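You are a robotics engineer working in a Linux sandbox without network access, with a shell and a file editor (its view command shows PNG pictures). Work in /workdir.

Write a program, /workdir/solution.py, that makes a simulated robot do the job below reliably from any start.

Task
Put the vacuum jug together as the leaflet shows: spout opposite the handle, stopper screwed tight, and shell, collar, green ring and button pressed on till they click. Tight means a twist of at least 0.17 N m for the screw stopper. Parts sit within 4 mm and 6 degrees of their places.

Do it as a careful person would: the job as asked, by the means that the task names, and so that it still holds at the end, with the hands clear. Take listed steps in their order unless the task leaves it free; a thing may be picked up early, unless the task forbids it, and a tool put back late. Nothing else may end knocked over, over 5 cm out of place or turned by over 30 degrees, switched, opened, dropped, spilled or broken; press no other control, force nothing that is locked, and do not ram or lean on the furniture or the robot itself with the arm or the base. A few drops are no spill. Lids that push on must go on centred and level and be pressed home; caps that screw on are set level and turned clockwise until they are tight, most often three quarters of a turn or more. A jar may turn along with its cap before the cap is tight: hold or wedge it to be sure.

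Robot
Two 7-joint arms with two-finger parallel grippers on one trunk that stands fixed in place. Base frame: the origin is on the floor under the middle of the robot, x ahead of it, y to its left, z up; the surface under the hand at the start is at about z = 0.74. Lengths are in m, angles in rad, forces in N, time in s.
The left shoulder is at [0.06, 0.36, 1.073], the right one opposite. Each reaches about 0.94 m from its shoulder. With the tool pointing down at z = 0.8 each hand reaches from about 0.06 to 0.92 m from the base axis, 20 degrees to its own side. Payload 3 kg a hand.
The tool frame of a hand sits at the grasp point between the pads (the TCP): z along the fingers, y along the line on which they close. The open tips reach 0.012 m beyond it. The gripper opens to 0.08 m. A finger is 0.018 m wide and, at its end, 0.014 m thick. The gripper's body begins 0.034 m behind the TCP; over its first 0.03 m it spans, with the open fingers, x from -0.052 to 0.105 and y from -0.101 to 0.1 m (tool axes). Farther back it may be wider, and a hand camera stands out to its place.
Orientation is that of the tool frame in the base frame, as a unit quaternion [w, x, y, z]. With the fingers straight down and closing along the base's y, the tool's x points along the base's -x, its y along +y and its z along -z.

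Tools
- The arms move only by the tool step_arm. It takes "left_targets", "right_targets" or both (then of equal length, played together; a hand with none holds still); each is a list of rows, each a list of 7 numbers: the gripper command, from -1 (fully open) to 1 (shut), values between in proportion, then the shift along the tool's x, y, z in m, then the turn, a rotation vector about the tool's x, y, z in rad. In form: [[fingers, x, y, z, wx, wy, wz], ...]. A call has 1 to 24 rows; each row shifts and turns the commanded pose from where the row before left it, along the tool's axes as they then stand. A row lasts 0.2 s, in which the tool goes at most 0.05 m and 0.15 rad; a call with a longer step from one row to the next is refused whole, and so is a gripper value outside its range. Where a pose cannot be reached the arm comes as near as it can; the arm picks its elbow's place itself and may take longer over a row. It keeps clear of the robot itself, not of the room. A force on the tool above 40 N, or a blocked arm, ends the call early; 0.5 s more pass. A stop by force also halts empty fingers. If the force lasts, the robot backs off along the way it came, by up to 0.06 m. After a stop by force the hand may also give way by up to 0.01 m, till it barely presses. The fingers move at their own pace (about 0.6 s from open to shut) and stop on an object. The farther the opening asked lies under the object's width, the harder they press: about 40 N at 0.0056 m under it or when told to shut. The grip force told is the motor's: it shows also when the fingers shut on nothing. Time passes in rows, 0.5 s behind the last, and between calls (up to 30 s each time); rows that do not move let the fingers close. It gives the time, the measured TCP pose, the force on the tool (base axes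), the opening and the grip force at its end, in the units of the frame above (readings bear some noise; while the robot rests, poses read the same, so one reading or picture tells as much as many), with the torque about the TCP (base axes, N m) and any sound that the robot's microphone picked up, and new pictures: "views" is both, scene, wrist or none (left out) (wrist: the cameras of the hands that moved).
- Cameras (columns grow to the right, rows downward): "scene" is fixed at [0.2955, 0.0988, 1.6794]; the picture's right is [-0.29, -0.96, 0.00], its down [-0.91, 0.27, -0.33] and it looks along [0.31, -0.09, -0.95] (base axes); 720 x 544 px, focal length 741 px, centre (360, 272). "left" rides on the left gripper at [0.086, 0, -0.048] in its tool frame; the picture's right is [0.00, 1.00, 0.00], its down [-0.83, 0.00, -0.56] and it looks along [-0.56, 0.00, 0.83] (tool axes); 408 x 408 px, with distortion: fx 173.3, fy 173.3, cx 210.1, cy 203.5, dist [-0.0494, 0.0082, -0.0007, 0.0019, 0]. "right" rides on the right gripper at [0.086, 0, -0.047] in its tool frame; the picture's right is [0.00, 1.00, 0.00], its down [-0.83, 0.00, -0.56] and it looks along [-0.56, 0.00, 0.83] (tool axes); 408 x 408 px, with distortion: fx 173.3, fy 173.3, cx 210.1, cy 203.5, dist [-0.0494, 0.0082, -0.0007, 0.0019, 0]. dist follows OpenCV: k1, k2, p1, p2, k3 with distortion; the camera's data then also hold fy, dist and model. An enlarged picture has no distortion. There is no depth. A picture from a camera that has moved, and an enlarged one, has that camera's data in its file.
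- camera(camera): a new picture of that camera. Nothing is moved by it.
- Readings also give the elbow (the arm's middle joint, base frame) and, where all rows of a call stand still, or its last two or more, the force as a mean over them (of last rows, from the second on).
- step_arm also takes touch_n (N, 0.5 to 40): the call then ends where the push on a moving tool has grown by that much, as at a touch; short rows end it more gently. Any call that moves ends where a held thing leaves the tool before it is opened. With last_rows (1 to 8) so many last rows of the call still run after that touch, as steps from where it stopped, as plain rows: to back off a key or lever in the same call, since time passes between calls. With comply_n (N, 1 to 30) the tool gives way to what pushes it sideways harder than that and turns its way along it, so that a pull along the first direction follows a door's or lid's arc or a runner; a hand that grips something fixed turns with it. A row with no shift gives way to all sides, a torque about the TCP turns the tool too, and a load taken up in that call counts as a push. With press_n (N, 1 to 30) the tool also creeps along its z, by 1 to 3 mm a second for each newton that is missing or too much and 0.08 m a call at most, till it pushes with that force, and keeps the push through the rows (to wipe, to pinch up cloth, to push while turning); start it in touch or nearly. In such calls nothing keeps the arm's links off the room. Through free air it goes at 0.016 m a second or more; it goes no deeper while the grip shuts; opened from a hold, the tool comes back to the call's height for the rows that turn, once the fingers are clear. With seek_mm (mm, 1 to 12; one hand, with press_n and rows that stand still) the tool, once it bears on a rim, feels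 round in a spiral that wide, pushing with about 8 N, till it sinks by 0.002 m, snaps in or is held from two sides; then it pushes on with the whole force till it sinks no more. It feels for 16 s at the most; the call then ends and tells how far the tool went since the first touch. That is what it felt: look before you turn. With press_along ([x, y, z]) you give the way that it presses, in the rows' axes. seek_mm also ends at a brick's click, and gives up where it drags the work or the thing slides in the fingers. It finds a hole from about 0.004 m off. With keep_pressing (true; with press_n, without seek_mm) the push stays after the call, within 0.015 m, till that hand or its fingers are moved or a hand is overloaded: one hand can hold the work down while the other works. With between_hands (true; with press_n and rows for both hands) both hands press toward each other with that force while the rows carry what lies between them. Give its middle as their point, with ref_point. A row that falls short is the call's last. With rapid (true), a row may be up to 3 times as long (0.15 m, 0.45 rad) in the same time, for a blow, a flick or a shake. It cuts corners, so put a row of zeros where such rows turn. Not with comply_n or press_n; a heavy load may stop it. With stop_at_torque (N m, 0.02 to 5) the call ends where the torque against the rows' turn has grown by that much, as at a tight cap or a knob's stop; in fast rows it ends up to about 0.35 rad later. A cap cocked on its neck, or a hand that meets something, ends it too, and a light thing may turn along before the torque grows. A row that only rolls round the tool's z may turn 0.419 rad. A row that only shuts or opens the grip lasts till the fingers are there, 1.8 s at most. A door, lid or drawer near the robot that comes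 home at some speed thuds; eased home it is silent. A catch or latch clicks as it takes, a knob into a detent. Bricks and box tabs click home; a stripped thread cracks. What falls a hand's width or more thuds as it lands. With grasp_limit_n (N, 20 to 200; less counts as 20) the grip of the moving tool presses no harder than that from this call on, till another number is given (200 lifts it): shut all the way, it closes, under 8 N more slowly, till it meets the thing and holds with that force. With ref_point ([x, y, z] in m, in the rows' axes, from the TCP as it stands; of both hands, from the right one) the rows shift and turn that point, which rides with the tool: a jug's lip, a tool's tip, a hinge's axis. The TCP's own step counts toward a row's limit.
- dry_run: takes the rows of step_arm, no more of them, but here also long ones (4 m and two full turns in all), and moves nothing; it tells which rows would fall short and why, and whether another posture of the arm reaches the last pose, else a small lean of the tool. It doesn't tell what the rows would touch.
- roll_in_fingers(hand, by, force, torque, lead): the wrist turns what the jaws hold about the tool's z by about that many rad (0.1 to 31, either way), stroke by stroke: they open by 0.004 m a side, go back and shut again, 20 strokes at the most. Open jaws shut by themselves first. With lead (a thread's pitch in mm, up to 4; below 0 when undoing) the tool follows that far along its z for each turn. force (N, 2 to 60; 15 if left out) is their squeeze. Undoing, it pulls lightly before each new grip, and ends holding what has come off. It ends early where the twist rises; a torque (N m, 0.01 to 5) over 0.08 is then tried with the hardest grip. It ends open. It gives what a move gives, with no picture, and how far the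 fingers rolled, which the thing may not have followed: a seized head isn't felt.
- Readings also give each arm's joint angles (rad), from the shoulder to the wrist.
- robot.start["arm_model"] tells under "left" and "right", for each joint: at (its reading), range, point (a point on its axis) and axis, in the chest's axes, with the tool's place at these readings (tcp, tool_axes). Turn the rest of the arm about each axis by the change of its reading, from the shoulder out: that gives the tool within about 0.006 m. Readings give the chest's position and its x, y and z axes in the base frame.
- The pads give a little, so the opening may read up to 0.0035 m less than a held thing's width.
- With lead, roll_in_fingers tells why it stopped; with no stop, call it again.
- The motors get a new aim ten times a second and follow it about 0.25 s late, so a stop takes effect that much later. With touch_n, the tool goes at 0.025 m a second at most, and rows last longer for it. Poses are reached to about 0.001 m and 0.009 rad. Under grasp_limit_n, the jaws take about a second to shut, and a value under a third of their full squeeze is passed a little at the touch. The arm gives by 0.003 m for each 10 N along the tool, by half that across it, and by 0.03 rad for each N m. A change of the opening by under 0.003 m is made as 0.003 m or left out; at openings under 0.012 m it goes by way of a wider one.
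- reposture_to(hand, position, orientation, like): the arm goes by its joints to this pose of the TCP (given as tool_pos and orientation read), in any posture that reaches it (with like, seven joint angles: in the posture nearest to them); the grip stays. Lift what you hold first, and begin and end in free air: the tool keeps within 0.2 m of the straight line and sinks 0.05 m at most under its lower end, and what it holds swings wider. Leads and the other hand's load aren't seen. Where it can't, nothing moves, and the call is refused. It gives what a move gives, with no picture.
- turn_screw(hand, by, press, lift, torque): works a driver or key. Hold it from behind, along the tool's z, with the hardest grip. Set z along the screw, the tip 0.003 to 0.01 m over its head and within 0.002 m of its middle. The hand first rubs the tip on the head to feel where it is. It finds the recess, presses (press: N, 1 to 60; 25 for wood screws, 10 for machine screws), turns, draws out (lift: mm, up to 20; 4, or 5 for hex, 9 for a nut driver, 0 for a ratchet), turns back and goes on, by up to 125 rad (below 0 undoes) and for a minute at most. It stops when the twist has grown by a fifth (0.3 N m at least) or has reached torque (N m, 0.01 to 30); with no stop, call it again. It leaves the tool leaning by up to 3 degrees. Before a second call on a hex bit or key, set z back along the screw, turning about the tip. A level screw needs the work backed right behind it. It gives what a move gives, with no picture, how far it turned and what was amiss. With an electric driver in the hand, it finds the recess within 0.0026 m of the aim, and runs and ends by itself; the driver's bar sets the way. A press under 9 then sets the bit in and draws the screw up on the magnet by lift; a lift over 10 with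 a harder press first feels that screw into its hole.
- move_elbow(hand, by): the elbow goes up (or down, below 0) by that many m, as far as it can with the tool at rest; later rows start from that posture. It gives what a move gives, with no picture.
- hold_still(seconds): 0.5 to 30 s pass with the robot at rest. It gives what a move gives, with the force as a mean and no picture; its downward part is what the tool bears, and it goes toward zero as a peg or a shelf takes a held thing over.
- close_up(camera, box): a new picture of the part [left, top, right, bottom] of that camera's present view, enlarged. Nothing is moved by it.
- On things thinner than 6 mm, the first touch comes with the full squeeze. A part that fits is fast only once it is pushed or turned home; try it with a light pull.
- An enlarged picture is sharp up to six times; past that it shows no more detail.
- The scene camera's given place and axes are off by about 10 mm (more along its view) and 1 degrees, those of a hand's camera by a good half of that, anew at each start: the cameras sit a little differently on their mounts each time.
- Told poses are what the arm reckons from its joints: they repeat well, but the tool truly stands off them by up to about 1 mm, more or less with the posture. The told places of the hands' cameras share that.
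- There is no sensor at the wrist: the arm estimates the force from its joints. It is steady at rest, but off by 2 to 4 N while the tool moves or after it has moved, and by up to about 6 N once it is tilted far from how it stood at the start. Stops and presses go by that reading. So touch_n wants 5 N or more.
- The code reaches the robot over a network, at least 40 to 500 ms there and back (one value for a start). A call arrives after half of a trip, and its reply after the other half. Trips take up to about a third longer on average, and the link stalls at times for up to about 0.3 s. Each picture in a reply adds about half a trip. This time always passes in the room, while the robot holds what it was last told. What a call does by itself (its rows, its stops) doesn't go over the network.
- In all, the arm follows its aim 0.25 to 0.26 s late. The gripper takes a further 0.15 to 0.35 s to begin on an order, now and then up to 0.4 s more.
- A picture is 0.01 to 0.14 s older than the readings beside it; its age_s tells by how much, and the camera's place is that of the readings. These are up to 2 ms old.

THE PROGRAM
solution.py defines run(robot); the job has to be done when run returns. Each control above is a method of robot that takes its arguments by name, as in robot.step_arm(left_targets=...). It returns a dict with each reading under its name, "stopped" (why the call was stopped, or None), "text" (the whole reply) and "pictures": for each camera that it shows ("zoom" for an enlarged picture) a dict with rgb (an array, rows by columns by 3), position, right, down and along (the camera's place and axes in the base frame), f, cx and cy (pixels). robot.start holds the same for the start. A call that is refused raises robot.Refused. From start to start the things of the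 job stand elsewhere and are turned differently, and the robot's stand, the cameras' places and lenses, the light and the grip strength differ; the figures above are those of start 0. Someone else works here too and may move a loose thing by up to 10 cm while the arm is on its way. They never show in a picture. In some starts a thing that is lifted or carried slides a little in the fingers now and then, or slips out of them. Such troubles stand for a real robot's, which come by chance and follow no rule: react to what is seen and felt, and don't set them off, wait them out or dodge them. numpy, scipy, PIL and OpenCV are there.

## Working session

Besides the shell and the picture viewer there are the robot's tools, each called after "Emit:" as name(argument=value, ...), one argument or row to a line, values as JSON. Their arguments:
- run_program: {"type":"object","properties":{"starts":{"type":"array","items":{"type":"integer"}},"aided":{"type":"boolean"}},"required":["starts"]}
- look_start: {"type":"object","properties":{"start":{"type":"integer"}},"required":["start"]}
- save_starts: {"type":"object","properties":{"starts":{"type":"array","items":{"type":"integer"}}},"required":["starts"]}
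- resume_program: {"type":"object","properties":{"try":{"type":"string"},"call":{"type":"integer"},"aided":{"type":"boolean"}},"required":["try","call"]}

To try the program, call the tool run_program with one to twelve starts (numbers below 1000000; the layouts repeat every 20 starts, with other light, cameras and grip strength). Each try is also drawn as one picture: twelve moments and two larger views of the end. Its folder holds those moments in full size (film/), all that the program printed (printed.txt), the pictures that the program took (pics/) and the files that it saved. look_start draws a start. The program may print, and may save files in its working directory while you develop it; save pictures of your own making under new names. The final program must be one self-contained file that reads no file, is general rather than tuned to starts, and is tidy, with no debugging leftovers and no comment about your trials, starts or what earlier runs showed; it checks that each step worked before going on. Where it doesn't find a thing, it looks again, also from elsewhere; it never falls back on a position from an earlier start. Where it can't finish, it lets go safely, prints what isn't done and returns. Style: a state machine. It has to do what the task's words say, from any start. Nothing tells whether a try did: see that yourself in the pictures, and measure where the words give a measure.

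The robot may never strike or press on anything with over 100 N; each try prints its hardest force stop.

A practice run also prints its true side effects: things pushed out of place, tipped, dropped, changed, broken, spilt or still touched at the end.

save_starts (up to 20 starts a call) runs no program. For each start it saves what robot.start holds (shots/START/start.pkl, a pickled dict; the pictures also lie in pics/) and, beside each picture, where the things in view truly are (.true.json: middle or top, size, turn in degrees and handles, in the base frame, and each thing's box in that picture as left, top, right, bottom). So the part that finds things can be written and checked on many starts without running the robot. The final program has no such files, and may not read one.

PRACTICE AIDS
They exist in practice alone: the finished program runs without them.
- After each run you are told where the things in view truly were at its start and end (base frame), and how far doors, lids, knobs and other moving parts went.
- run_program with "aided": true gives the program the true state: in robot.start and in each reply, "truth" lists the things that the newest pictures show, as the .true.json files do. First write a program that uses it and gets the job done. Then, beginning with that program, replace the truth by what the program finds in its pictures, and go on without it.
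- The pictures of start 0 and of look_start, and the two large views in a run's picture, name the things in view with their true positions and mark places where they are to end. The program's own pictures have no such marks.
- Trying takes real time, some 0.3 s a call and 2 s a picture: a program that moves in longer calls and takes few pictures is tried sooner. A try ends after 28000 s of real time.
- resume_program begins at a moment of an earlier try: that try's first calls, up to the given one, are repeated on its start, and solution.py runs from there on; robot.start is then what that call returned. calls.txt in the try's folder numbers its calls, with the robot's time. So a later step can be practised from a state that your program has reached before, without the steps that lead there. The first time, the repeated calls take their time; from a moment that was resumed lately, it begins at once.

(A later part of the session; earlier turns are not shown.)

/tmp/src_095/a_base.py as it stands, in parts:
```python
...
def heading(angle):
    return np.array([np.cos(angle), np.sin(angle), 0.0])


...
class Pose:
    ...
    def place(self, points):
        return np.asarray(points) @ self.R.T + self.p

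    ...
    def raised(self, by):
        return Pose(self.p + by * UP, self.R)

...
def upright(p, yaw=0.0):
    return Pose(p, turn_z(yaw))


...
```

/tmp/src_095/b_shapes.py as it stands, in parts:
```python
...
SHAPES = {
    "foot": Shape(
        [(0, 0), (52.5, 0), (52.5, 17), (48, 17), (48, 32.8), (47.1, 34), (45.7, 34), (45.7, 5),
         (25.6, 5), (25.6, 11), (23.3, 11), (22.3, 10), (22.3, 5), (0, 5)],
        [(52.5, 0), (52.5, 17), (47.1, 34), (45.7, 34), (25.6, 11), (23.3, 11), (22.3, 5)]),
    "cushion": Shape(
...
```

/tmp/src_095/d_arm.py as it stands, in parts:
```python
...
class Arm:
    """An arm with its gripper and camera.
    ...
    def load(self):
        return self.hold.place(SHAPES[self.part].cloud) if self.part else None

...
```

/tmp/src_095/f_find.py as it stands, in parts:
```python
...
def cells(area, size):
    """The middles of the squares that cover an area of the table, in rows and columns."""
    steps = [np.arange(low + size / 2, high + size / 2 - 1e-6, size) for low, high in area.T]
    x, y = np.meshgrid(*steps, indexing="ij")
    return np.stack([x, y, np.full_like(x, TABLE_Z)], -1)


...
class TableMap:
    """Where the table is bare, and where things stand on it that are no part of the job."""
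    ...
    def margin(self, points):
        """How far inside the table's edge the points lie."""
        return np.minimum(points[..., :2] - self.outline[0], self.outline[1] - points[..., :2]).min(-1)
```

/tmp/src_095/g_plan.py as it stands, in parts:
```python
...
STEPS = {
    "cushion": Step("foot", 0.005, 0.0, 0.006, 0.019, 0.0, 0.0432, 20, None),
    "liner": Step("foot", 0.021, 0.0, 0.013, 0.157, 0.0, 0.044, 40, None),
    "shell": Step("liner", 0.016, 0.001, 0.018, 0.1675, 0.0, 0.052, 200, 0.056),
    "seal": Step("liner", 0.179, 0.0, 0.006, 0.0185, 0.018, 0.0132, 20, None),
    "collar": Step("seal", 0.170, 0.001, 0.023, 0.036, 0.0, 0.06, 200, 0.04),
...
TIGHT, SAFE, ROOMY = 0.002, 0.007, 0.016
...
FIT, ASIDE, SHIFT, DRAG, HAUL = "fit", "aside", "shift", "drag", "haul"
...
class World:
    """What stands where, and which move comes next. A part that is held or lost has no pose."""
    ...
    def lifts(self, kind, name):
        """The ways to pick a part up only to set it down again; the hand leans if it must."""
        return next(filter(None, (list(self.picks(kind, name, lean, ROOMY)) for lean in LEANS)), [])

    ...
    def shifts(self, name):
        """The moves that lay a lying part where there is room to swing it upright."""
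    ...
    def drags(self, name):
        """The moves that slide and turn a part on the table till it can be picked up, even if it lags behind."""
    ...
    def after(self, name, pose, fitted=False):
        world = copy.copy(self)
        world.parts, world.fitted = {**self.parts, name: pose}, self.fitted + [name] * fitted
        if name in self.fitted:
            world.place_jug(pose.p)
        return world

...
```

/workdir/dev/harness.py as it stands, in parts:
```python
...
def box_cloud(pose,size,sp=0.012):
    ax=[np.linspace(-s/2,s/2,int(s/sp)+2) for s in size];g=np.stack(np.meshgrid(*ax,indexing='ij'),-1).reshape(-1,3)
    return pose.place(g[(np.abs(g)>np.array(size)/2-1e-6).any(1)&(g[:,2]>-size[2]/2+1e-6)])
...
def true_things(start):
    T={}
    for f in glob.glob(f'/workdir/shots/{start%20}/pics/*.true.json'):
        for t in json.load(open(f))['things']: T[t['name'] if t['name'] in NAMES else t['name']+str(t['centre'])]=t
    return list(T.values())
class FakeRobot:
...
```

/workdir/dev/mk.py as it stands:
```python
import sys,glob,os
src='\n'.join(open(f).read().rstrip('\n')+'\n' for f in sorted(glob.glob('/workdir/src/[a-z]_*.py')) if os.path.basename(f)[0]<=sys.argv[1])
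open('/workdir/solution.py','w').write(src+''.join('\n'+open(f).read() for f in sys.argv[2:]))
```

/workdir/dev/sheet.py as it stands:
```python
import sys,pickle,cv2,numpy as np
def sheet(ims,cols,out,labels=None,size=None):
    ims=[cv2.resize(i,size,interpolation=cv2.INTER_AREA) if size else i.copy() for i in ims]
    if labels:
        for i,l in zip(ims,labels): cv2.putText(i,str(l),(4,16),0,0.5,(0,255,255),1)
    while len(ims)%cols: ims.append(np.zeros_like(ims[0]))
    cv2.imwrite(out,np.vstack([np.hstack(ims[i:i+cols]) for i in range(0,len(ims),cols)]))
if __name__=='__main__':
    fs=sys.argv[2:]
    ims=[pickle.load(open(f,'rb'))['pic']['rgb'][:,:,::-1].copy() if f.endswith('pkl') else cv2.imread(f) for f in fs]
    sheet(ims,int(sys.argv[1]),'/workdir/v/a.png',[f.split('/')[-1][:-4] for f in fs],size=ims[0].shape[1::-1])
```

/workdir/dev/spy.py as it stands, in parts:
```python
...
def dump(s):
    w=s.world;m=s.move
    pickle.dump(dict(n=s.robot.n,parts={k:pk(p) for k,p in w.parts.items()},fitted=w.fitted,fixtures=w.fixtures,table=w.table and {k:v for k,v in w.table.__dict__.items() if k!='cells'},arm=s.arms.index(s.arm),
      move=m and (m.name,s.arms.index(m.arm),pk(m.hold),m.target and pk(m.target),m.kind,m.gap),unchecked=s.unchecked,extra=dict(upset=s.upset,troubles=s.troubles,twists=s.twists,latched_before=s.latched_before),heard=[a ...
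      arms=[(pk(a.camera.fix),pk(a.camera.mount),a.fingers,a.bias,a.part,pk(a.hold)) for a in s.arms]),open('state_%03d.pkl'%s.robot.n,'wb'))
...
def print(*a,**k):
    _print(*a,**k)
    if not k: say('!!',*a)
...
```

Emit:
run_program(
  starts=[408,409,410,411,412,413,414,415],
)

```text
start 408: the program ran to its end; ended at 763 s after 498 calls; force stops 0; side effects: none; picture: runs/097_start408/film.png
truly, at the start (base frame, m): jug foot middle [0.579, 0.049, 0.757], turned 173.0 degrees; liner cushion middle [0.498, -0.193, 0.748], turned 66.0 degrees; mirrored flask liner middle [0.654, 0.285, 0.822], turned 95.0 degrees; neck seal middle [0.531, -0.068, 0.747], turned 39.0 degrees; tea leaf basket middle [0.376, -0.241, 0.781], turned -76.0 degrees; steel jug shell middle [0.387, 0.301, 0.781], turned -81.0 degrees; spout collar middle [0.395, -0.062, 0.763], turned -29.0 degrees; screw stopper middle [0.569, 0.183, 0.762], turned -82.0 degrees; marker ring middle [0.649, -0.131, 0.745], turned -4.0 degrees; pouring button middle [0.309, -0.067, 0.751], turned 24.0 degrees; oval serving board middle [0.618, -0.46, 0.832], turned -90.0 degrees; oval serving board middle [0.676, -0.46, 0.832], turned -90.0 degrees; oval serving board middle [0.734, -0.46, 0.832], turned -90.0 degrees; oval serving board middle [0.792, -0.46, 0.832], turned -90.0 degrees; board holder middle [0.704, -0.46, 0.777], turned -90.0 degrees; jug leaflet middle [0.842, -0.066, 0.873], turned -85.0 degrees
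truly, at the end (base frame, m): jug foot middle [0.579, 0.05, 0.757], turned 130.0 degrees; liner cushion middle [0.58, 0.051, 0.753], turned 24.0 degrees; mirrored flask liner middle [0.579, 0.051, 0.843], turned 32.0 degrees; neck seal middle [0.579, 0.051, 0.926], turned -6.0 degrees; tea leaf basket middle [0.579, 0.051, 0.924], turned -98.0 degrees; steel jug shell middle [0.564, 0.07, 0.84], turned -52.0 degrees; spout collar middle [0.585, 0.043, 0.934], turned -52.0 degrees; screw stopper middle [0.579, 0.05, 0.96], turned -105.0 degrees; marker ring middle [0.579, 0.05, 0.98], turned 16.0 degrees; pouring button middle [0.579, 0.05, 0.984], turned 4.0 degrees; oval serving board middle [0.618, -0.46, 0.832], turned -90.0 degrees
The jug is put together.

start 409: the program ran to its end; ended at 683 s after 491 calls; force stops 0; side effects: none; picture: runs/097_start409/film.png
truly, at the start (base frame, m): jug foot middle [0.518, 0.146, 0.757], turned -81.0 degrees; liner cushion middle [0.669, -0.085, 0.748], turned -76.0 degrees; mirrored flask liner middle [0.649, 0.263, 0.822], turned -174.0 degrees; neck seal middle [0.455, -0.115, 0.747], turned 0.0 degrees; tea leaf basket middle [0.564, 0.042, 0.781], turned 38.0 degrees; steel jug shell middle [0.5, 0.321, 0.781], turned 175.0 degrees; spout collar middle [0.474, -0.232, 0.763], turned 158.0 degrees; screw stopper middle [0.492, 0.016, 0.762], turned -95.0 degrees; marker ring middle [0.401, 0.104, 0.745], turned -117.0 degrees; pouring button middle [0.381, -0.1, 0.751], turned 138.0 degrees; oval serving board middle [0.668, -0.41, 0.832], turned -90.0 degrees; oval serving board middle [0.726, -0.41, 0.832], turned -90.0 degrees; oval serving board middle [0.784, -0.41, 0.832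], turned -90.0 degrees; board holder middle [0.754, -0.41, 0.777], turned -90.0 degrees; jug leaflet middle [0.883, 0.066, 0.873], turned -85.0 degrees; oval serving board middle [0.842, -0.41, 0.832], turned -90.0 degrees
truly, at the end (base frame, m): jug foot middle [0.519, 0.147, 0.757], turned -123.0 degrees; liner cushion middle [0.519, 0.147, 0.753], turned 61.0 degrees; mirrored flask liner middle [0.519, 0.147, 0.843], turned 124.0 degrees; neck seal middle [0.52, 0.147, 0.926], turned 77.0 degrees; tea leaf basket middle [0.519, 0.148, 0.924], turned -44.0 degrees; steel jug shell middle [0.538, 0.162, 0.84], turned -143.0 degrees; spout collar middle [0.511, 0.141, 0.934], turned -142.0 degrees; screw stopper middle [0.519, 0.147, 0.96], turned -138.0 degrees; marker ring middle [0.519, 0.147, 0.98], turned -178.0 degrees; pouring button middle [0.518, 0.147, 0.985], turned 138.0 degrees
The jug is put together.

start 410: the program ran to its end; ended at 1266 s after 762 calls; force stops 0; side effects: none; picture: runs/097_start410/film.png
truly, at the start (base frame, m): jug foot middle [0.549, -0.088, 0.757], turned -81.0 degrees; liner cushion middle [0.391, -0.013, 0.748], turned -112.0 degrees; mirrored flask liner middle [0.564, 0.14, 0.822], turned 92.0 degrees; neck seal middle [0.338, -0.243, 0.747], turned -18.0 degrees; tea leaf basket middle [0.481, 0.029, 0.781], turned 68.0 degrees; steel jug shell middle [0.391, 0.151, 0.781], turned 76.0 degrees; spout collar middle [0.347, -0.1, 0.763], turned -174.0 degrees; screw stopper middle [0.428, -0.239, 0.762], turned -164.0 degrees; marker ring middle [0.664, 0.007, 0.745], turned 0.0 degrees; pouring button middle [0.608, -0.254, 0.751], turned 162.0 degrees; oval serving board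 middle [0.618, -0.56, 0.832], turned -90.0 degrees; oval serving board middle [0.676, -0.56, 0.832], turned -90.0 degrees; jug leaflet middle [0.869, -0.024, 0.873], turned -76.0 degrees; oval serving board middle [0.734, -0.56, 0.832], turned -90.0 degrees
truly, at the end (base frame, m): jug foot middle [0.549, -0.089, 0.757], turned -103.0 degrees; mirrored flask liner middle [0.549, -0.089, 0.843], turned -61.0 degrees; neck seal middle [0.548, -0.09, 0.926], turned -79.0 degrees; tea leaf basket middle [0.548, -0.09, 0.924], turned 56.0 degrees; steel jug shell middle [0.574, -0.092, 0.84], turned 173.0 degrees; spout collar middle [0.539, -0.088, 0.934], turned 174.0 degrees; screw stopper middle [0.549, -0.089, 0.96], turned 174.0 degrees; marker ring middle [0.549, -0.089, 0.98], turned -61.0 degrees; pouring button middle [0.549, -0.089, 0.984], turned -177.0 degrees; oval serving board middle [0.618, -0.56, 0.832], turned -90.0 degrees; oval serving board middle [0.676, -0.56, 0.832], turned -90.0 degrees
pick: the collar has left the fingers
aim: the liner has left the fingers
drag: the right arm did not get where it was sent
approach: the liner is no longer where it was
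aim: the shell has left the fingers
The jug is put together.

start 411: the program ran to its end; ended at 737 s after 515 calls; force stops 0; side effects: none; picture: runs/097_start411/film.png
truly, at the start (base frame, m): jug foot middle [0.463, 0.011, 0.757], turned -95.0 degrees; liner cushion middle [0.589, 0.024, 0.748], turned 91.0 degrees; mirrored flask liner middle [0.556, 0.177, 0.822], turned 175.0 degrees; neck seal middle [0.369, -0.269, 0.747], turned 87.0 degrees; tea leaf basket middle [0.595, -0.055, 0.781], turned 104.0 degrees; steel jug shell middle [0.315, 0.127, 0.781], turned 154.0 degrees; spout collar middle [0.463, -0.152, 0.763], turned 28.0 degrees; screw stopper middle [0.317, -0.108, 0.762], turned 38.0 degrees; marker ring middle [0.589, -0.184, 0.745], turned -172.0 degrees; pouring button middle [0.54, -0.27, 0.751], turned -70.0 degrees; oval serving board middle [0.568, -0.51, 0.832], turned -90.0 degrees; oval serving board middle [0.626, -0.51, 0.832], turned -90.0 degrees; oval serving board middle [0.684, -0.51, 0.832], turned -90.0 degrees; jug leaflet middle [0.778, -0.112, 0.873], turned -94.0 degrees; board holder middle [0.654, -0.51, 0.777], turned -90.0 degrees; oval serving board middle [0.742, -0.51, 0.832], turned -90.0 degrees
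truly, at the end (base frame, m): jug foot middle [0.463, 0.011, 0.757], turned -115.0 degrees; liner cushion middle [0.463, 0.011, 0.753], turned 50.0 degrees; mirrored flask liner middle [0.463, 0.01, 0.843], turned 134.0 degrees; neck seal middle [0.464, 0.01, 0.926], turned 85.0 degrees; tea leaf basket middle [0.464, 0.011, 0.924], turned 103.0 degrees; steel jug shell middle [0.469, 0.035, 0.84], turned -104.0 degrees; spout collar middle [0.461, 0.001, 0.934], turned -104.0 degrees; screw stopper middle [0.463, 0.011, 0.96], turned 17.0 degrees; marker ring middle [0.463, 0.011, 0.98], turned -152.0 degrees; pouring button middle [0.463, 0.011, 0.984], turned 50.0 degrees; oval serving board middle [0.568, -0.51, 0.832], turned -90.0 degrees; oval serving board middle [0.626, -0.51, 0.832], turned -90.0 degrees; oval serving board middle [0.684, -0.51, 0.832], turned -90.0 degrees
The jug is put together.

start 412: the program ran to its end; ended at 1584 s after 619 calls; force stops 0; side effects: none; picture: runs/097_start412/film.png
truly, at the start (base frame, m): jug foot middle [0.445, 0.048, 0.757], turned -91.0 degrees; liner cushion middle [0.545, -0.303, 0.748], turned 147.0 degrees; mirrored flask liner middle [0.611, 0.184, 0.822], turned 29.0 degrees; neck seal middle [0.604, 0.047, 0.747], turned -108.0 degrees; tea leaf basket middle [0.456, -0.181, 0.781], turned 12.0 degrees; steel jug shell middle [0.433, 0.2, 0.824], turned -31.0 degrees; spout collar middle [0.442, -0.101, 0.763], turned -171.0 degrees; screw stopper middle [0.269, 0.04, 0.762], turned 6.0 degrees; marker ring middle [0.27, -0.077, 0.745], turned -14.0 degrees; pouring button middle [0.325, -0.222, 0.751], turned 64.0 degrees; oval serving board middle [0.568, -0.51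, 0.832], turned -90.0 degrees; oval serving board middle [0.626, -0.51, 0.832], turned -90.0 degrees; jug leaflet middle [0.794, 0.037, 0.873], turned -91.0 degrees; oval serving board middle [0.684, -0.51, 0.832], turned -90.0 degrees; board holder middle [0.654, -0.51, 0.777], turned -90.0 degrees; oval serving board middle [0.742, -0.51, 0.832], turned -90.0 degrees
truly, at the end (base frame, m): jug foot middle [0.445, 0.048, 0.757], turned -91.0 degrees; liner cushion middle [0.536, -0.371, 0.748], turned 148.0 degrees; mirrored flask liner middle [0.611, 0.184, 0.822], turned 29.0 degrees; neck seal middle [0.383, -0.349, 0.747], turned -172.0 degrees; tea leaf basket middle [0.456, -0.181, 0.781], turned 12.0 degrees; steel jug shell middle [0.433, 0.2, 0.824], turned -31.0 degrees; spout collar middle [0.592, -0.104, 0.763], turned 19.0 degrees; screw stopper middle [0.269, 0.04, 0.762], turned 6.0 degrees; marker ring middle [0.27, -0.077, 0.745], turned -14.0 degrees; pouring button middle [0.325, -0.222, 0.751], turned 64.0 degrees; oval serving board middle [0.568, -0.51, 0.832], turned -90.0 degrees; oval serving board middle [0.626, -0.51, 0.832], turned -90.0 degrees; oval serving board middle [0.684, -0.51, 0.832], turned -90.0 degrees
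approach: the cushion is no longer where it was
choose: there is no room to get at the cushion
choose: there is no room to get at the cushion
choose: there is no room to get at the cushion
choose: there is no room to get at the cushion
choose: there is no room to get at the cushion
choose: there is no room to get at the cushion
choose: there is no room to get at the cushion
choose: there is no room to get at the cushion
choose: there is no room to get at the cushion
choose: there is no room to get at the cushion
choose: there is no room to get at the cushion
choose: there is no room to get at the cushion
choose: there is no room to get at the cushion
choose: there is no room to get at the cushion
Not done: the cushion is not fitted.
Not done: the liner is not fitted.
Not done: the shell is not fitted.
Not done: the seal is not fitted.
Not done: the collar is not fitted.
Not done: the basket is not fitted.
Not done: the stopper is not fitted.
Not done: the ring is not fitted.
Not done: the button is not fitted.

start 413: the program ran to its end; ended at 868 s after 575 calls; force stops 0; side effects: none; picture: runs/097_start413/film.png
truly, at the start (base frame, m): jug foot middle [0.541, -0.097, 0.757], turned -11.0 degrees; liner cushion middle [0.589, -0.223, 0.748], turned -177.0 degrees; mirrored flask liner middle [0.664, 0.144, 0.822], turned -57.0 degrees; neck seal middle [0.537, 0.08, 0.747], turned -172.0 degrees; tea leaf basket middle [0.456, -0.281, 0.781], turned 107.0 degrees; steel jug shell middle [0.437, 0.277, 0.781], turned 26.0 degrees; spout collar middle [0.386, 0.023, 0.763], turned 177.0 degrees; screw stopper middle [0.426, -0.127, 0.762], turned 59.0 degrees; marker ring middle [0.653, -0.123, 0.745], turned -76.0 degrees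; pouring button middle [0.732, -0.02, 0.751], turned -122.0 degrees; oval serving board middle [0.668, -0.46, 0.832], turned -90.0 degrees; oval serving board middle [0.726, -0.46, 0.832], turned -90.0 degrees; oval serving board middle [0.784, -0.46, 0.832], turned -90.0 degrees; board holder middle [0.754, -0.46, 0.777], turned -90.0 degrees; oval serving board middle [0.842, -0.46, 0.832], turned -90.0 degrees; jug leaflet middle [0.919, 0.016, 0.873], turned -78.0 degrees
truly, at the end (base frame, m): jug foot middle [0.541, -0.1, 0.757], turned -54.0 degrees; mirrored flask liner middle [0.54, -0.1, 0.843], turned -119.0 degrees; neck seal middle [0.539, -0.1, 0.926], turned 126.0 degrees; tea leaf basket middle [0.54, -0.1, 0.924], turned 83.0 degrees; steel jug shell middle [0.556, -0.119, 0.84], turned 128.0 degrees; spout collar middle [0.535, -0.092, 0.934], turned 129.0 degrees; screw stopper middle [0.541, -0.1, 0.96], turned 56.0 degrees; marker ring middle [0.541, -0.1, 0.98], turned 165.0 degrees; pouring button middle [0.541, -0.1, 0.984], turned -41.0 degrees
approach: the collar is no longer where it was
The jug is put together.

start 414: the program ran to its end; ended at 919 s after 511 calls; force stops 0; side effects: none; picture: runs/097_start414/film.png
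truly, at the start (base frame, m): jug foot middle [0.47, 0.01, 0.757], turned -41.0 degrees; liner cushion middle [0.485, -0.132, 0.748], turned -24.0 degrees; mirrored flask liner middle [0.558, 0.189, 0.822], turned -103.0 degrees; neck seal middle [0.416, -0.212, 0.747], turned -163.0 degrees; tea leaf basket middle [0.356, -0.126, 0.781], turned -96.0 degrees; steel jug shell middle [0.312, 0.2, 0.781], turned 13.0 degrees; spout collar middle [0.323, 0.004, 0.763], turned -46.0 degrees; screw stopper middle [0.399, -0.309, 0.762], turned 11.0 degrees; marker ring middle [0.284, -0.109, 0.745], turned 153.0 degrees; pouring button middle [0.617, 0.006, 0.751], turned 52.0 degrees; jug leaflet middle [0.821, -0.062, 0.873], turned -89.0 degrees; oval serving board middle [0.626, -0.56, 0.832], turned -90.0 degrees; oval serving board middle [0.684, -0.56, 0.832], turned -90.0 degrees; oval serving board middle [0.568, -0.56, 0.832], turned -90.0 degrees; oval serving board middle [0.742, -0.56, 0.832], turned -90.0 degrees; board holder middle [0.654, -0.56, 0.777], turned -90.0 degrees
truly, at the end (base frame, m): jug foot middle [0.47, 0.01, 0.757], turned -64.0 degrees; liner cushion middle [0.47, 0.01, 0.753], turned -46.0 degrees; mirrored flask liner middle [0.47, 0.01, 0.843], turned -145.0 degrees; neck seal middle [0.469, 0.01, 0.926], turned 114.0 degrees; tea leaf basket middle [0.47, 0.01, 0.924], turned -122.0 degrees; steel jug shell middle [0.487, 0.027, 0.84], turned -135.0 degrees; spout collar middle [0.463, 0.003, 0.934], turned -135.0 degrees; screw stopper middle [0.47, 0.01, 0.96], turned 8.0 degrees; marker ring middle [0.47, 0.01, 0.98], turned 133.0 degrees; pouring button middle [0.47, 0.01, 0.984], turned -8.0 degrees; oval serving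 board middle [0.568, -0.56, 0.832], turned -90.0 degrees; oval serving board middle [0.626, -0.56, 0.832], turned -90.0 degrees; oval serving board middle [0.684, -0.56, 0.832], turned -90.0 degrees
The jug is put together.

start 415: the program ran to its end; ended at 677 s after 487 calls; force stops 0; side effects: none; picture: runs/097_start415/film.png
truly, at the start (base frame, m): jug foot middle [0.609, 0.134, 0.757], turned -19.0 degrees; liner cushion middle [0.675, -0.083, 0.748], turned -129.0 degrees; mirrored flask liner middle [0.624, 0.283, 0.822], turned -55.0 degrees; neck seal middle [0.58, -0.148, 0.747], turned -144.0 degrees; tea leaf basket middle [0.642, 0.02, 0.781], turned -142.0 degrees; steel jug shell middle [0.387, 0.25, 0.781], turned 32.0 degrees; spout collar middle [0.465, 0.015, 0.763], turned 36.0 degrees; screw stopper middle [0.438, 0.117, 0.762], turned -125.0 degrees; marker ring middle [0.473, -0.144, 0.745], turned -107.0 degrees; pouring button middle [0.373, 0.037, 0.751], turned -142.0 degrees; jug leaflet middle [0.841, 0.05, 0.873], turned -85.0 degrees; oval serving board middle [0.676, -0.46, 0.832], turned -90.0 degrees; oval serving board middle [0.618, -0.46, 0.832], turned -90.0 degrees; oval serving board middle [0.734, -0.46, 0.832], turned -90.0 degrees; oval serving board middle [0.792, -0.46, 0.832], turned -90.0 degrees; board holder middle [0.704, -0.46, 0.777], turned -90.0 degrees
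truly, at the end (base frame, m): jug foot middle [0.608, 0.135, 0.757], turned -41.0 degrees; liner cushion middle [0.609, 0.135, 0.753], turned 169.0 degrees; mirrored flask liner middle [0.609, 0.135, 0.843], turned -97.0 degrees; neck seal middle [0.609, 0.135, 0.926], turned -107.0 degrees; tea leaf basket middle [0.608, 0.135, 0.924], turned -164.0 degrees; steel jug shell middle [0.609, 0.159, 0.84], turned -92.0 degrees; spout collar middle [0.608, 0.125, 0.934], turned -92.0 degrees; screw stopper middle [0.608, 0.135, 0.96], turned -146.0 degrees; marker ring middle [0.608, 0.135, 0.98], turned -27.0 degrees; pouring button middle [0.608, 0.135, 0.984], turned -121.0 degrees; oval serving board middle [0.618, -0.46, 0.832], turned -90.0 degrees
The jug is put together.
```

View /workdir/runs/097_start412/film.png

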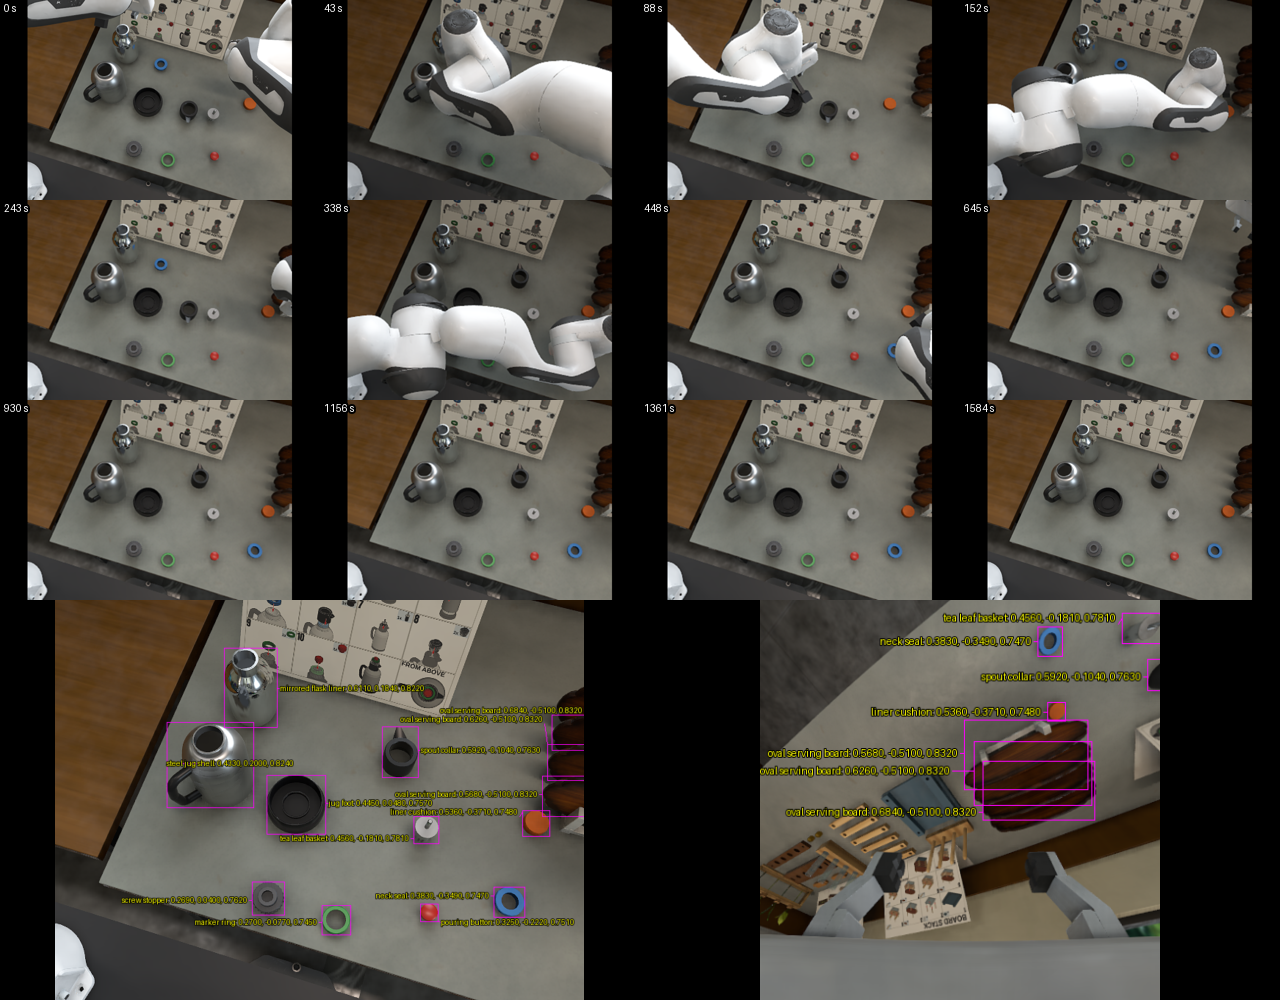

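```bash
cd /workdir && cat dev/t16.py | head -40; ls runs/097_start412/pics | wc -l; ls runs/097_start412/pics | head -60 | tr '\n' ' '; cat > dev/x45.py <<'E'

MOST_TROUBLES=2
E
python3 dev/mk.py h dev/spy.py dev/x45.py
```

```text
from harness import *
class FT:
    def __init__(s,P):
        s.cells=cells(TableMap.AREA,.005);ys=max(p.place(SHAPES[k].middle)[1] for k,p in P.items())+.04;xs=min(p.place(SHAPES[k].middle)[0] for k,p in P.items())-.06
        s.outline=np.array([[xs,-.8],[1.05,ys]]);s.room=s.margin(s.cells)
    margin=TableMap.margin
def world(i):
    r=FakeRobot(i);arms=[Arm(r,'left'),Arm(r,'right')];th=true_things(i)
    W=World(arms);W.parts={NAMES[t['name']]:true_pose(NAMES[t['name']],t) for t in th if t['name'] in NAMES};W.fixtures=true_fixtures(th);W.table=FT(W.parts)
    return W
if __name__=='__main__':
  for i in range(int(sys.argv[1]),20,2):
    W=world(i);out=[];t0=time.time();tm=0
    try:
        while W.to_do and len(out)<20:
            t1=time.time();m=W.next_move();tm=max(tm,time.time()-t1)
            out.append('%s%s%s%d'%(m.name[:4] if (m.kind==FIT) else m.name[:4].upper(),'' if (m.kind==FIT) else str(m.target.p[:2].round(2))+'/'*int(m.hold.axis[2]>-.99)+'@'*(m.kind==DRAG),m.arm.side[0].upper(),m.gap*1e3)+'!'*(W.margin<SAFE))
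            W=W.after(m.name,m.target,(m.kind==FIT))
    except Trouble as e: out.append(str(e))
    print(i,' '.join(out),'%.0fs max %.0f'%(time.time()-t0,tm),flush=True)
392
000_left.json 000_left.png 000_right.json 000_right.png 000_scene.json 000_scene.png 005_left.json 005_left.png 007_left.json 007_left.png 010_left.json 010_left.png 013_left.json 013_left.png 020_right.json 020_right.png 022_right.json 022_right.png 025_right.json 025_right.png 028_right.json 028_right.png 032_zoom.json 032_zoom.png 034_zoom.json 034_zoom.png 038_zoom.json 038_zoom.png 040_zoom.json 040_zoom.png 044_zoom.json 044_zoom.png 046_zoom.json 046_zoom.png 049_zoom.json 049_zoom.png 053_zoom.json 053_zoom.png 055_zoom.json 055_zoom.png 062_zoom.json 062_zoom.png 064_zoom.json 064_zoom.png 068_zoom.json 068_zoom.png 070_zoom.json 070_zoom.png 073_zoom.json 073_zoom.png 075_zoom.json 075_zoom.png 078_zoom.json 078_zoom.png 080_zoom.json 080_zoom.png 083_zoom.json 083_zoom.png 088_zoom.json 088_zoom.png 
```

Emit:
run_program(
  starts=[412],
)

```text
start 412: the program ran to its end; ended at 1035 s after 639 calls; force stops 0; side effects: none; picture: runs/098_start412/film.png
truly, at the start (base frame, m): jug foot middle [0.445, 0.048, 0.757], turned -91.0 degrees; liner cushion middle [0.545, -0.303, 0.748], turned 147.0 degrees; mirrored flask liner middle [0.611, 0.184, 0.822], turned 29.0 degrees; neck seal middle [0.604, 0.047, 0.747], turned -108.0 degrees; tea leaf basket middle [0.456, -0.181, 0.781], turned 12.0 degrees; steel jug shell middle [0.433, 0.2, 0.824], turned -31.0 degrees; spout collar middle [0.442, -0.101, 0.763], turned -171.0 degrees; screw stopper middle [0.269, 0.04, 0.762], turned 6.0 degrees; marker ring middle [0.27, -0.077, 0.745], turned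 -14.0 degrees; pouring button middle [0.325, -0.222, 0.751], turned 64.0 degrees; oval serving board middle [0.568, -0.51, 0.832], turned -90.0 degrees; oval serving board middle [0.626, -0.51, 0.832], turned -90.0 degrees; jug leaflet middle [0.794, 0.037, 0.873], turned -91.0 degrees; oval serving board middle [0.684, -0.51, 0.832], turned -90.0 degrees; board holder middle [0.654, -0.51, 0.777], turned -90.0 degrees; oval serving board middle [0.742, -0.51, 0.832], turned -90.0 degrees
truly, at the end (base frame, m): jug foot middle [0.446, 0.048, 0.757], turned -134.0 degrees; liner cushion middle [0.447, 0.048, 0.753], turned 83.0 degrees; mirrored flask liner middle [0.447, 0.049, 0.843], turned -34.0 degrees; neck seal middle [0.446, 0.049, 0.926], turned 72.0 degrees; tea leaf basket middle [0.447, 0.049, 0.924], turned -10.0 degrees; steel jug shell middle [0.467, 0.061, 0.84], turned -148.0 degrees; spout collar middle [0.438, 0.043, 0.934], turned -149.0 degrees; screw stopper middle [0.446, 0.048, 0.96], turned -17.0 degrees; marker ring middle [0.446, 0.048, 0.98], turned -14.0 degrees; pouring button middle [0.446, 0.048, 0.985], turned 84.0 degrees; oval serving board middle [0.568, -0.51, 0.832], turned -90.0 degrees; oval serving board middle [0.626, -0.51, 0.832], turned -90.0 degrees; oval serving board middle [0.684, -0.51, 0.832], turned -90.0 degrees
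set_aside: the cushion has left the fingers
The jug is put together.
calls 639 MB 310
```

```bash
cd /workdir && cat dev/harness.py | head -60; ls -d runs/0[7-9]*/ | while read d; do ls $d | grep -q state_ && echo -n "$d "; done; python3 - <<'E'
import json
for t in json.load(open('/workdir/shots/12/pics/000_right.true.json')) if False else []: pass
import glob
f=glob.glob('/workdir/shots/12/**/*.true.json',recursive=True);print(f)
for g in f:
    d=json.load(open(g))
    for t in (d if isinstance(d,list) else d.get('things',[])):
        if 'board' in t['name']: print(t)
E
```

```text
import sys,glob,pickle,json,os,time,re
import numpy as np,cv2
np.set_printoptions(suppress=True,precision=3,linewidth=170)
def source(upto='z'):
    return '\n'.join(open(f).read().rstrip('\n')+'\n' for f in sorted(glob.glob('/workdir/src/[a-z]_*.py')) if os.path.basename(f)[0]<=upto)
exec(compile(source(),'solution.py','exec'))
from sheet import sheet
NAMES={'jug foot':'foot','liner cushion':'cushion','mirrored flask liner':'liner','neck seal':'seal','tea leaf basket':'basket','steel jug shell':'shell','spout collar':'collar','screw stopper':'stopper','marker ring':'ring','pouring button':'button'}
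LONG={v:k for k,v in NAMES.items()}
class Cam:
    def __init__(s,m=np.zeros(6),hand='left'):
        s.fix=Pose(m[:3],turn(m[3:6]))
        s.mount=Pose([0.0856,0,-0.0483] if hand=='left' else [0.0853,0,-0.0463],np.array([[0,-0.8272,-0.5619],[1,0,0],[0,-0.5619,0.8272]]))
def true_pose(name,t):
    a=np.radians(t['yaw']);c=np.array(t['centre'])
    if name=='shell' and t['tilt']>45:
        ax=heading(a-np.pi/2);h=-heading(a)*np.cos(0.49)-UP*np.sin(0.49);mid=c-0.0245*h;mid[2]=0.7925
        return Pose(mid-0.084*ax,np.column_stack([-h,np.cross(ax,-h),ax]))
    c=c+heading(a)*{'shell':0.0245,'collar':-0.01}.get(name,0);c[2]=t['foot_top_z'][0]
    return upright(c,a)
def overlay(view,shape,pose,img=None,col=(0,255,255),k=2,apart=5):
    if img is None: img=cv2.resize(view.raw[:,:,::-1],None,fx=k,fy=k,interpolation=cv2.INTER_CUBIC)
    _,px,_,_=view.edges_of(shape,pose,apart)
    for u,c in zip(px,view.clear[view.index(px)]):
        q=np.round((u+0.5)*k-0.5).astype(int)
        if 0<=q[0]<img.shape[1] and 0<=q[1]<img.shape[0]: img[q[1]:q[1]+2,q[0]:q[0]+2]=col if c else (255,0,255)
    return img
def box_cloud(pose,size,sp=0.012):
    ax=[np.linspace(-s/2,s/2,int(s/sp)+2) for s in size];g=np.stack(np.meshgrid(*ax,indexing='ij'),-1).reshape(-1,3)
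    return pose.place(g[(np.abs(g)>np.array(size)/2-1e-6).any(1)&(g[:,2]>-size[2]/2+1e-6)])
def true_fixtures(things):
    out=[]
    for t in things:
        if t['name']=='jug leaflet':
            a=np.radians(t['yaw']);w=heading(a);b=heading(a+np.pi/2);c=np.array(t['centre']);c[2]=0.74;f=c-0.097*b
            out.append(np.array([f+u*w+v*(0.134*b+0.265*UP) for u in np.linspace(-.21,.21,36) for v in np.linspace(0,1,25)]))
        elif 'board' in t['name']:
            c=np.array(t['centre']);c[2]=0.825
            out.append(box_cloud(upright(c),(0.09,0.32,0.17),0.015))
    return np.vstack(out) if out else np.zeros((0,3))
def true_things(start):
    T={}
    for f in glob.glob(f'/workdir/shots/{start%20}/pics/*.true.json'):
        for t in json.load(open(f))['things']: T[t['name'] if t['name'] in NAMES else t['name']+str(t['centre'])]=t
    return list(T.values())
class FakeRobot:
    def __init__(s,i): s.start=pickle.load(open(f'/workdir/shots/{i}/start.pkl','rb'))
class LogCam:
    def __init__(s,e): s.fix=Pose(*e['fix']);s.mount=Pose(*e['mount'])
def logview(e,cam=None): return View(e['pic'],cam or LogCam(e),e['opening'])
def loadlog(run): return pickle.load(open(glob.glob(f'/workdir/runs/{run}*/log.pkl')[0],'rb'))
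SETS=[20,21,23,25,27,29,32,33,34,39]
def loadsurvey(n):
    S=pickle.load(open(f'/workdir/runs/010_start{n}/survey.pkl','rb'));cams={h:Cam(hand=h) for h in('left','right')}
    th=true_things(n);th+= [t for t in (S['truth'].values() if isinstance(S['truth'],dict) else S['truth'])]
    return [View(p,cams[h],0.08) for h,p in S['views']],{NAMES[t['name']]:true_pose(NAMES[t['name']],t) for t in th if t['name'] in NAMES},th
def cheat_calibrate(V,P):
    for cam in {v.camera for v in V}:
        for reach in (0.02,0.005):
            obs=[]
runs/074_start140/ runs/075_start149/ runs/075_start157/ runs/076_start157/ runs/077_start166/ runs/077_start167/ runs/078_start169/ runs/078_start173/ runs/079_start169/ runs/080_start208/ runs/080_start209/ runs/080_start210/ runs/080_start211/ runs/080_start212/ runs/080_start213/ runs/080_start214/ runs/080_start215/ runs/081_start220/ runs/081_start221/ runs/081_start222/ runs/081_start223/ runs/081_start224/ runs/081_start225/ runs/081_start226/ runs/081_start227/ runs/082_start222/ runs/082_start228/ runs/082_start236/ runs/082_start237/ runs/082_start238/ runs/082_start239/ runs/086_start309/ runs/088_start318/ runs/089_start318/ runs/090_start305/ runs/090_start313/ runs/091_start305/ runs/091_start313/ runs/092_start305/ runs/092_start313/ runs/093_start313/ runs/094_start305/ runs/096_start405/ runs/098_start412/ ['/workdir/shots/12/pics/000_scene.true.json', '/workdir/shots/12/pics/000_right.true.json', '/workdir/shots/12/pics/000_left.true.json']
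{'name': 'oval serving board', 'centre': [0.568, -0.51, 0.832], 'size': [0.32, 0.154, 0.018], 'yaw': -90.0, 'tilt': 89, 'foot_top_z': [0.755, 0.909], 'box': [596, 393, 720, 544]}
{'name': 'oval serving board', 'centre': [0.626, -0.51, 0.832], 'size': [0.32, 0.154, 0.018], 'yaw': -90.0, 'tilt': 89, 'foot_top_z': [0.755, 0.909], 'box': [635, 371, 720, 431]}
{'name': 'oval serving board', 'centre': [0.684, -0.51, 0.832], 'size': [0.32, 0.154, 0.018], 'yaw': -90.0, 'tilt': 89, 'foot_top_z': [0.755, 0.909], 'box': [668, 352, 720, 388]}
{'name': 'oval serving board', 'centre': [0.742, -0.51, 0.832], 'size': [0.32, 0.154, 0.018], 'yaw': -90.0, 'tilt': 89, 'foot_top_z': [0.755, 0.909], 'box': [699, 339, 720, 356]}
{'name': 'board holder', 'centre': [0.654, -0.51, 0.777], 'size': [0.188, 0.236, 0.075], 'yaw': -90.0, 'tilt': 0, 'foot_top_z': [0.74, 0.815], 'box': [614, 473, 661, 544]}
{'name': 'oval serving board', 'centre': [0.568, -0.51, 0.832], 'size': [0.32, 0.154, 0.018], 'yaw': -90.0, 'tilt': 89, 'foot_top_z': [0.755, 0.909], 'box': [3, 145, 186, 186]}
{'name': 'oval serving board', 'centre': [0.626, -0.51, 0.832], 'size': [0.32, 0.154, 0.018], 'yaw': -90.0, 'tilt': 89, 'foot_top_z': [0.755, 0.909], 'box': [24, 174, 188, 215]}
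{'name': 'oval serving board', 'centre': [0.684, -0.51, 0.832], 'size': [0.32, 0.154, 0.018], 'yaw': -90.0, 'tilt': 89, 'foot_top_z': [0.755, 0.909], 'box': [41, 198, 190, 240]}
{'name': 'oval serving board', 'centre': [0.742, -0.51, 0.832], 'size': [0.32, 0.154, 0.018], 'yaw': -90.0, 'tilt': 89, 'foot_top_z': [0.755, 0.909], 'box': [55, 219, 191, 260]}
{'name': 'board holder', 'centre': [0.654, -0.51, 0.777], 'size': [0.188, 0.236, 0.075], 'yaw': -90.0, 'tilt': 0, 'foot_top_z': [0.74, 0.815], 'box': [51, 133, 161, 183]}
{'name': 'oval serving board', 'centre': [0.568, -0.51, 0.832], 'size': [0.32, 0.154, 0.018], 'yaw': -90.0, 'tilt': 89, 'foot_top_z': [0.755, 0.909]}
{'name': 'oval serving board', 'centre': [0.626, -0.51, 0.832], 'size': [0.32, 0.154, 0.018], 'yaw': -90.0, 'tilt': 89, 'foot_top_z': [0.755, 0.909]}
{'name': 'oval serving board', 'centre': [0.684, -0.51, 0.832], 'size': [0.32, 0.154, 0.018], 'yaw': -90.0, 'tilt': 89, 'foot_top_z': [0.755, 0.909]}
{'name': 'oval serving board', 'centre': [0.742, -0.51, 0.832], 'size': [0.32, 0.154, 0.018], 'yaw': -90.0, 'tilt': 89, 'foot_top_z': [0.755, 0.909]}
{'name': 'board holder', 'centre': [0.654, -0.51, 0.777], 'size': [0.188, 0.236, 0.075], 'yaw': -90.0, 'tilt': 0, 'foot_top_z': [0.74, 0.815]}
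```

```bash
cd /workdir && cat > dev/t48.py <<'E'
from harness import *
RUNS={int(d.split('start')[1])%20:d for d in sorted(glob.glob('/workdir/runs/08[0-2]_start*')) if glob.glob(d+'/state_*.pkl')}
def world(i):
    d=pickle.load(open(sorted(glob.glob(RUNS[i]+'/state_*.pkl'))[0],'rb'))
    r=FakeRobot(i);W=World([Arm(r,'left'),Arm(r,'right')]);W.parts={k:Pose(*p) for k,p in d['parts'].items()};W.fixtures=d['fixtures']
    W.table=TableMap.__new__(TableMap);W.table.__dict__.update(d['table']);W.table.cells=cells(TableMap.AREA,TableMap.CELL)
    return W
def solid(i):
    out=[]
    for t in true_things(i):
        c=np.array(t['centre'])
        if t['name']=='jug leaflet':
            a=np.radians(t['yaw']);out.append(np.array([c+u*heading(a)+v*heading(a+np.pi/2) for u in np.linspace(-.21,.21,80) for v in np.linspace(-.097,.097,40)]))
        elif t['name']=='oval serving board': out.append(box_cloud(upright(c),(0.018,0.32,0.15),0.005))
        elif t['name']=='board holder': out.append(box_cloud(upright(c),(0.236,0.188,0.07),0.005))
    return np.vstack(out) if out else np.zeros((0,3))
def samples(i,n):
    rng=np.random.default_rng(i);W=world(i);S=solid(i)
    for name in STEPS:
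        tree=cKDTree(np.vstack([S,*(p.place(SHAPES[k].cloud) for k,p in W.parts.items() if k!=name)])[:,:2]);got=0
        for _ in range(20*n):
            p=Pose(rng.uniform(.04,.1)*heading(rng.uniform(0,7)))@W.parts[name];c=p.place(SHAPES[name].cloud)
            if tree.query(c[:,:2])[0].min()>.002 and tree.query(p.place(SHAPES[name].middle)[:2])[0]>.01 and W.table.margin(c).min()>-.01:
                yield W,name,p;got+=1
                if got==n: break
if __name__=='__main__':
    tot=Counter();bad=[]
    for i in sorted(RUNS)[int(sys.argv[1])::2]:
        for W,name,p in samples(i,12):
            tot[name]+=1
            if cKDTree(W.fixtures[:,:2]).query(p.place(SHAPES[name].cloud)[:,:2])[0].min()>.09: continue
            V=W.after(name,p);V.parts={'foot':W.parts['foot'].raised(-1),name:p};V.margin=TIGHT
            if not V.lifts(ASIDE,name) and not any(itertools.chain(V.shifts(name),V.drags(name))):
                bad.append((i,name,p.p,p.R));print(i,name,p.p,p.stance,'boards' if p.p[1]<-.2 else 'leaflet',flush=True)
    print(tot,len(bad));pickle.dump(bad,open('/tmp/bad%s.pkl'%sys.argv[1],'wb'))
E
cd dev; (timeout 560 python3 t48.py 0 > /tmp/a0 2>&1 & timeout 560 python3 t48.py 1 > /tmp/a1 2>&1; wait); cat /tmp/a0 /tmp/a1
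```

```text
6 ring [ 0.772 -0.205  0.74 ] standing boards
12 cushion [ 0.611 -0.29   0.74 ] standing boards
12 cushion [ 0.64  -0.316  0.74 ] standing boards
16 collar [ 0.666 -0.2    0.74 ] standing boards
16 collar [ 0.593 -0.256  0.74 ] standing boards
16 collar [ 0.603 -0.268  0.74 ] standing boards
16 collar [ 0.652 -0.19   0.74 ] standing leaflet
16 collar [ 0.587 -0.244  0.74 ] standing boards
Counter({'cushion': 120, 'liner': 120, 'shell': 120, 'seal': 120, 'collar': 120, 'basket': 120, 'stopper': 120, 'ring': 120, 'button': 120}) 8
1 button [ 0.636 -0.29   0.74 ] standing boards
1 button [ 0.628 -0.293  0.74 ] standing boards
1 button [ 0.535 -0.373  0.74 ] standing boards
11 button [ 0.567 -0.327  0.74 ] standing boards
11 button [ 0.631 -0.259  0.74 ] standing boards
11 button [ 0.627 -0.26   0.74 ] standing boards
13 cushion [ 0.676 -0.25   0.74 ] standing boards
17 ring [ 0.603 -0.302  0.74 ] standing boards
17 ring [ 0.64  -0.214  0.74 ] standing boards
Counter({'cushion': 120, 'liner': 120, 'shell': 120, 'seal': 120, 'collar': 120, 'basket': 120, 'stopper': 120, 'ring': 120, 'button': 120}) 9
```

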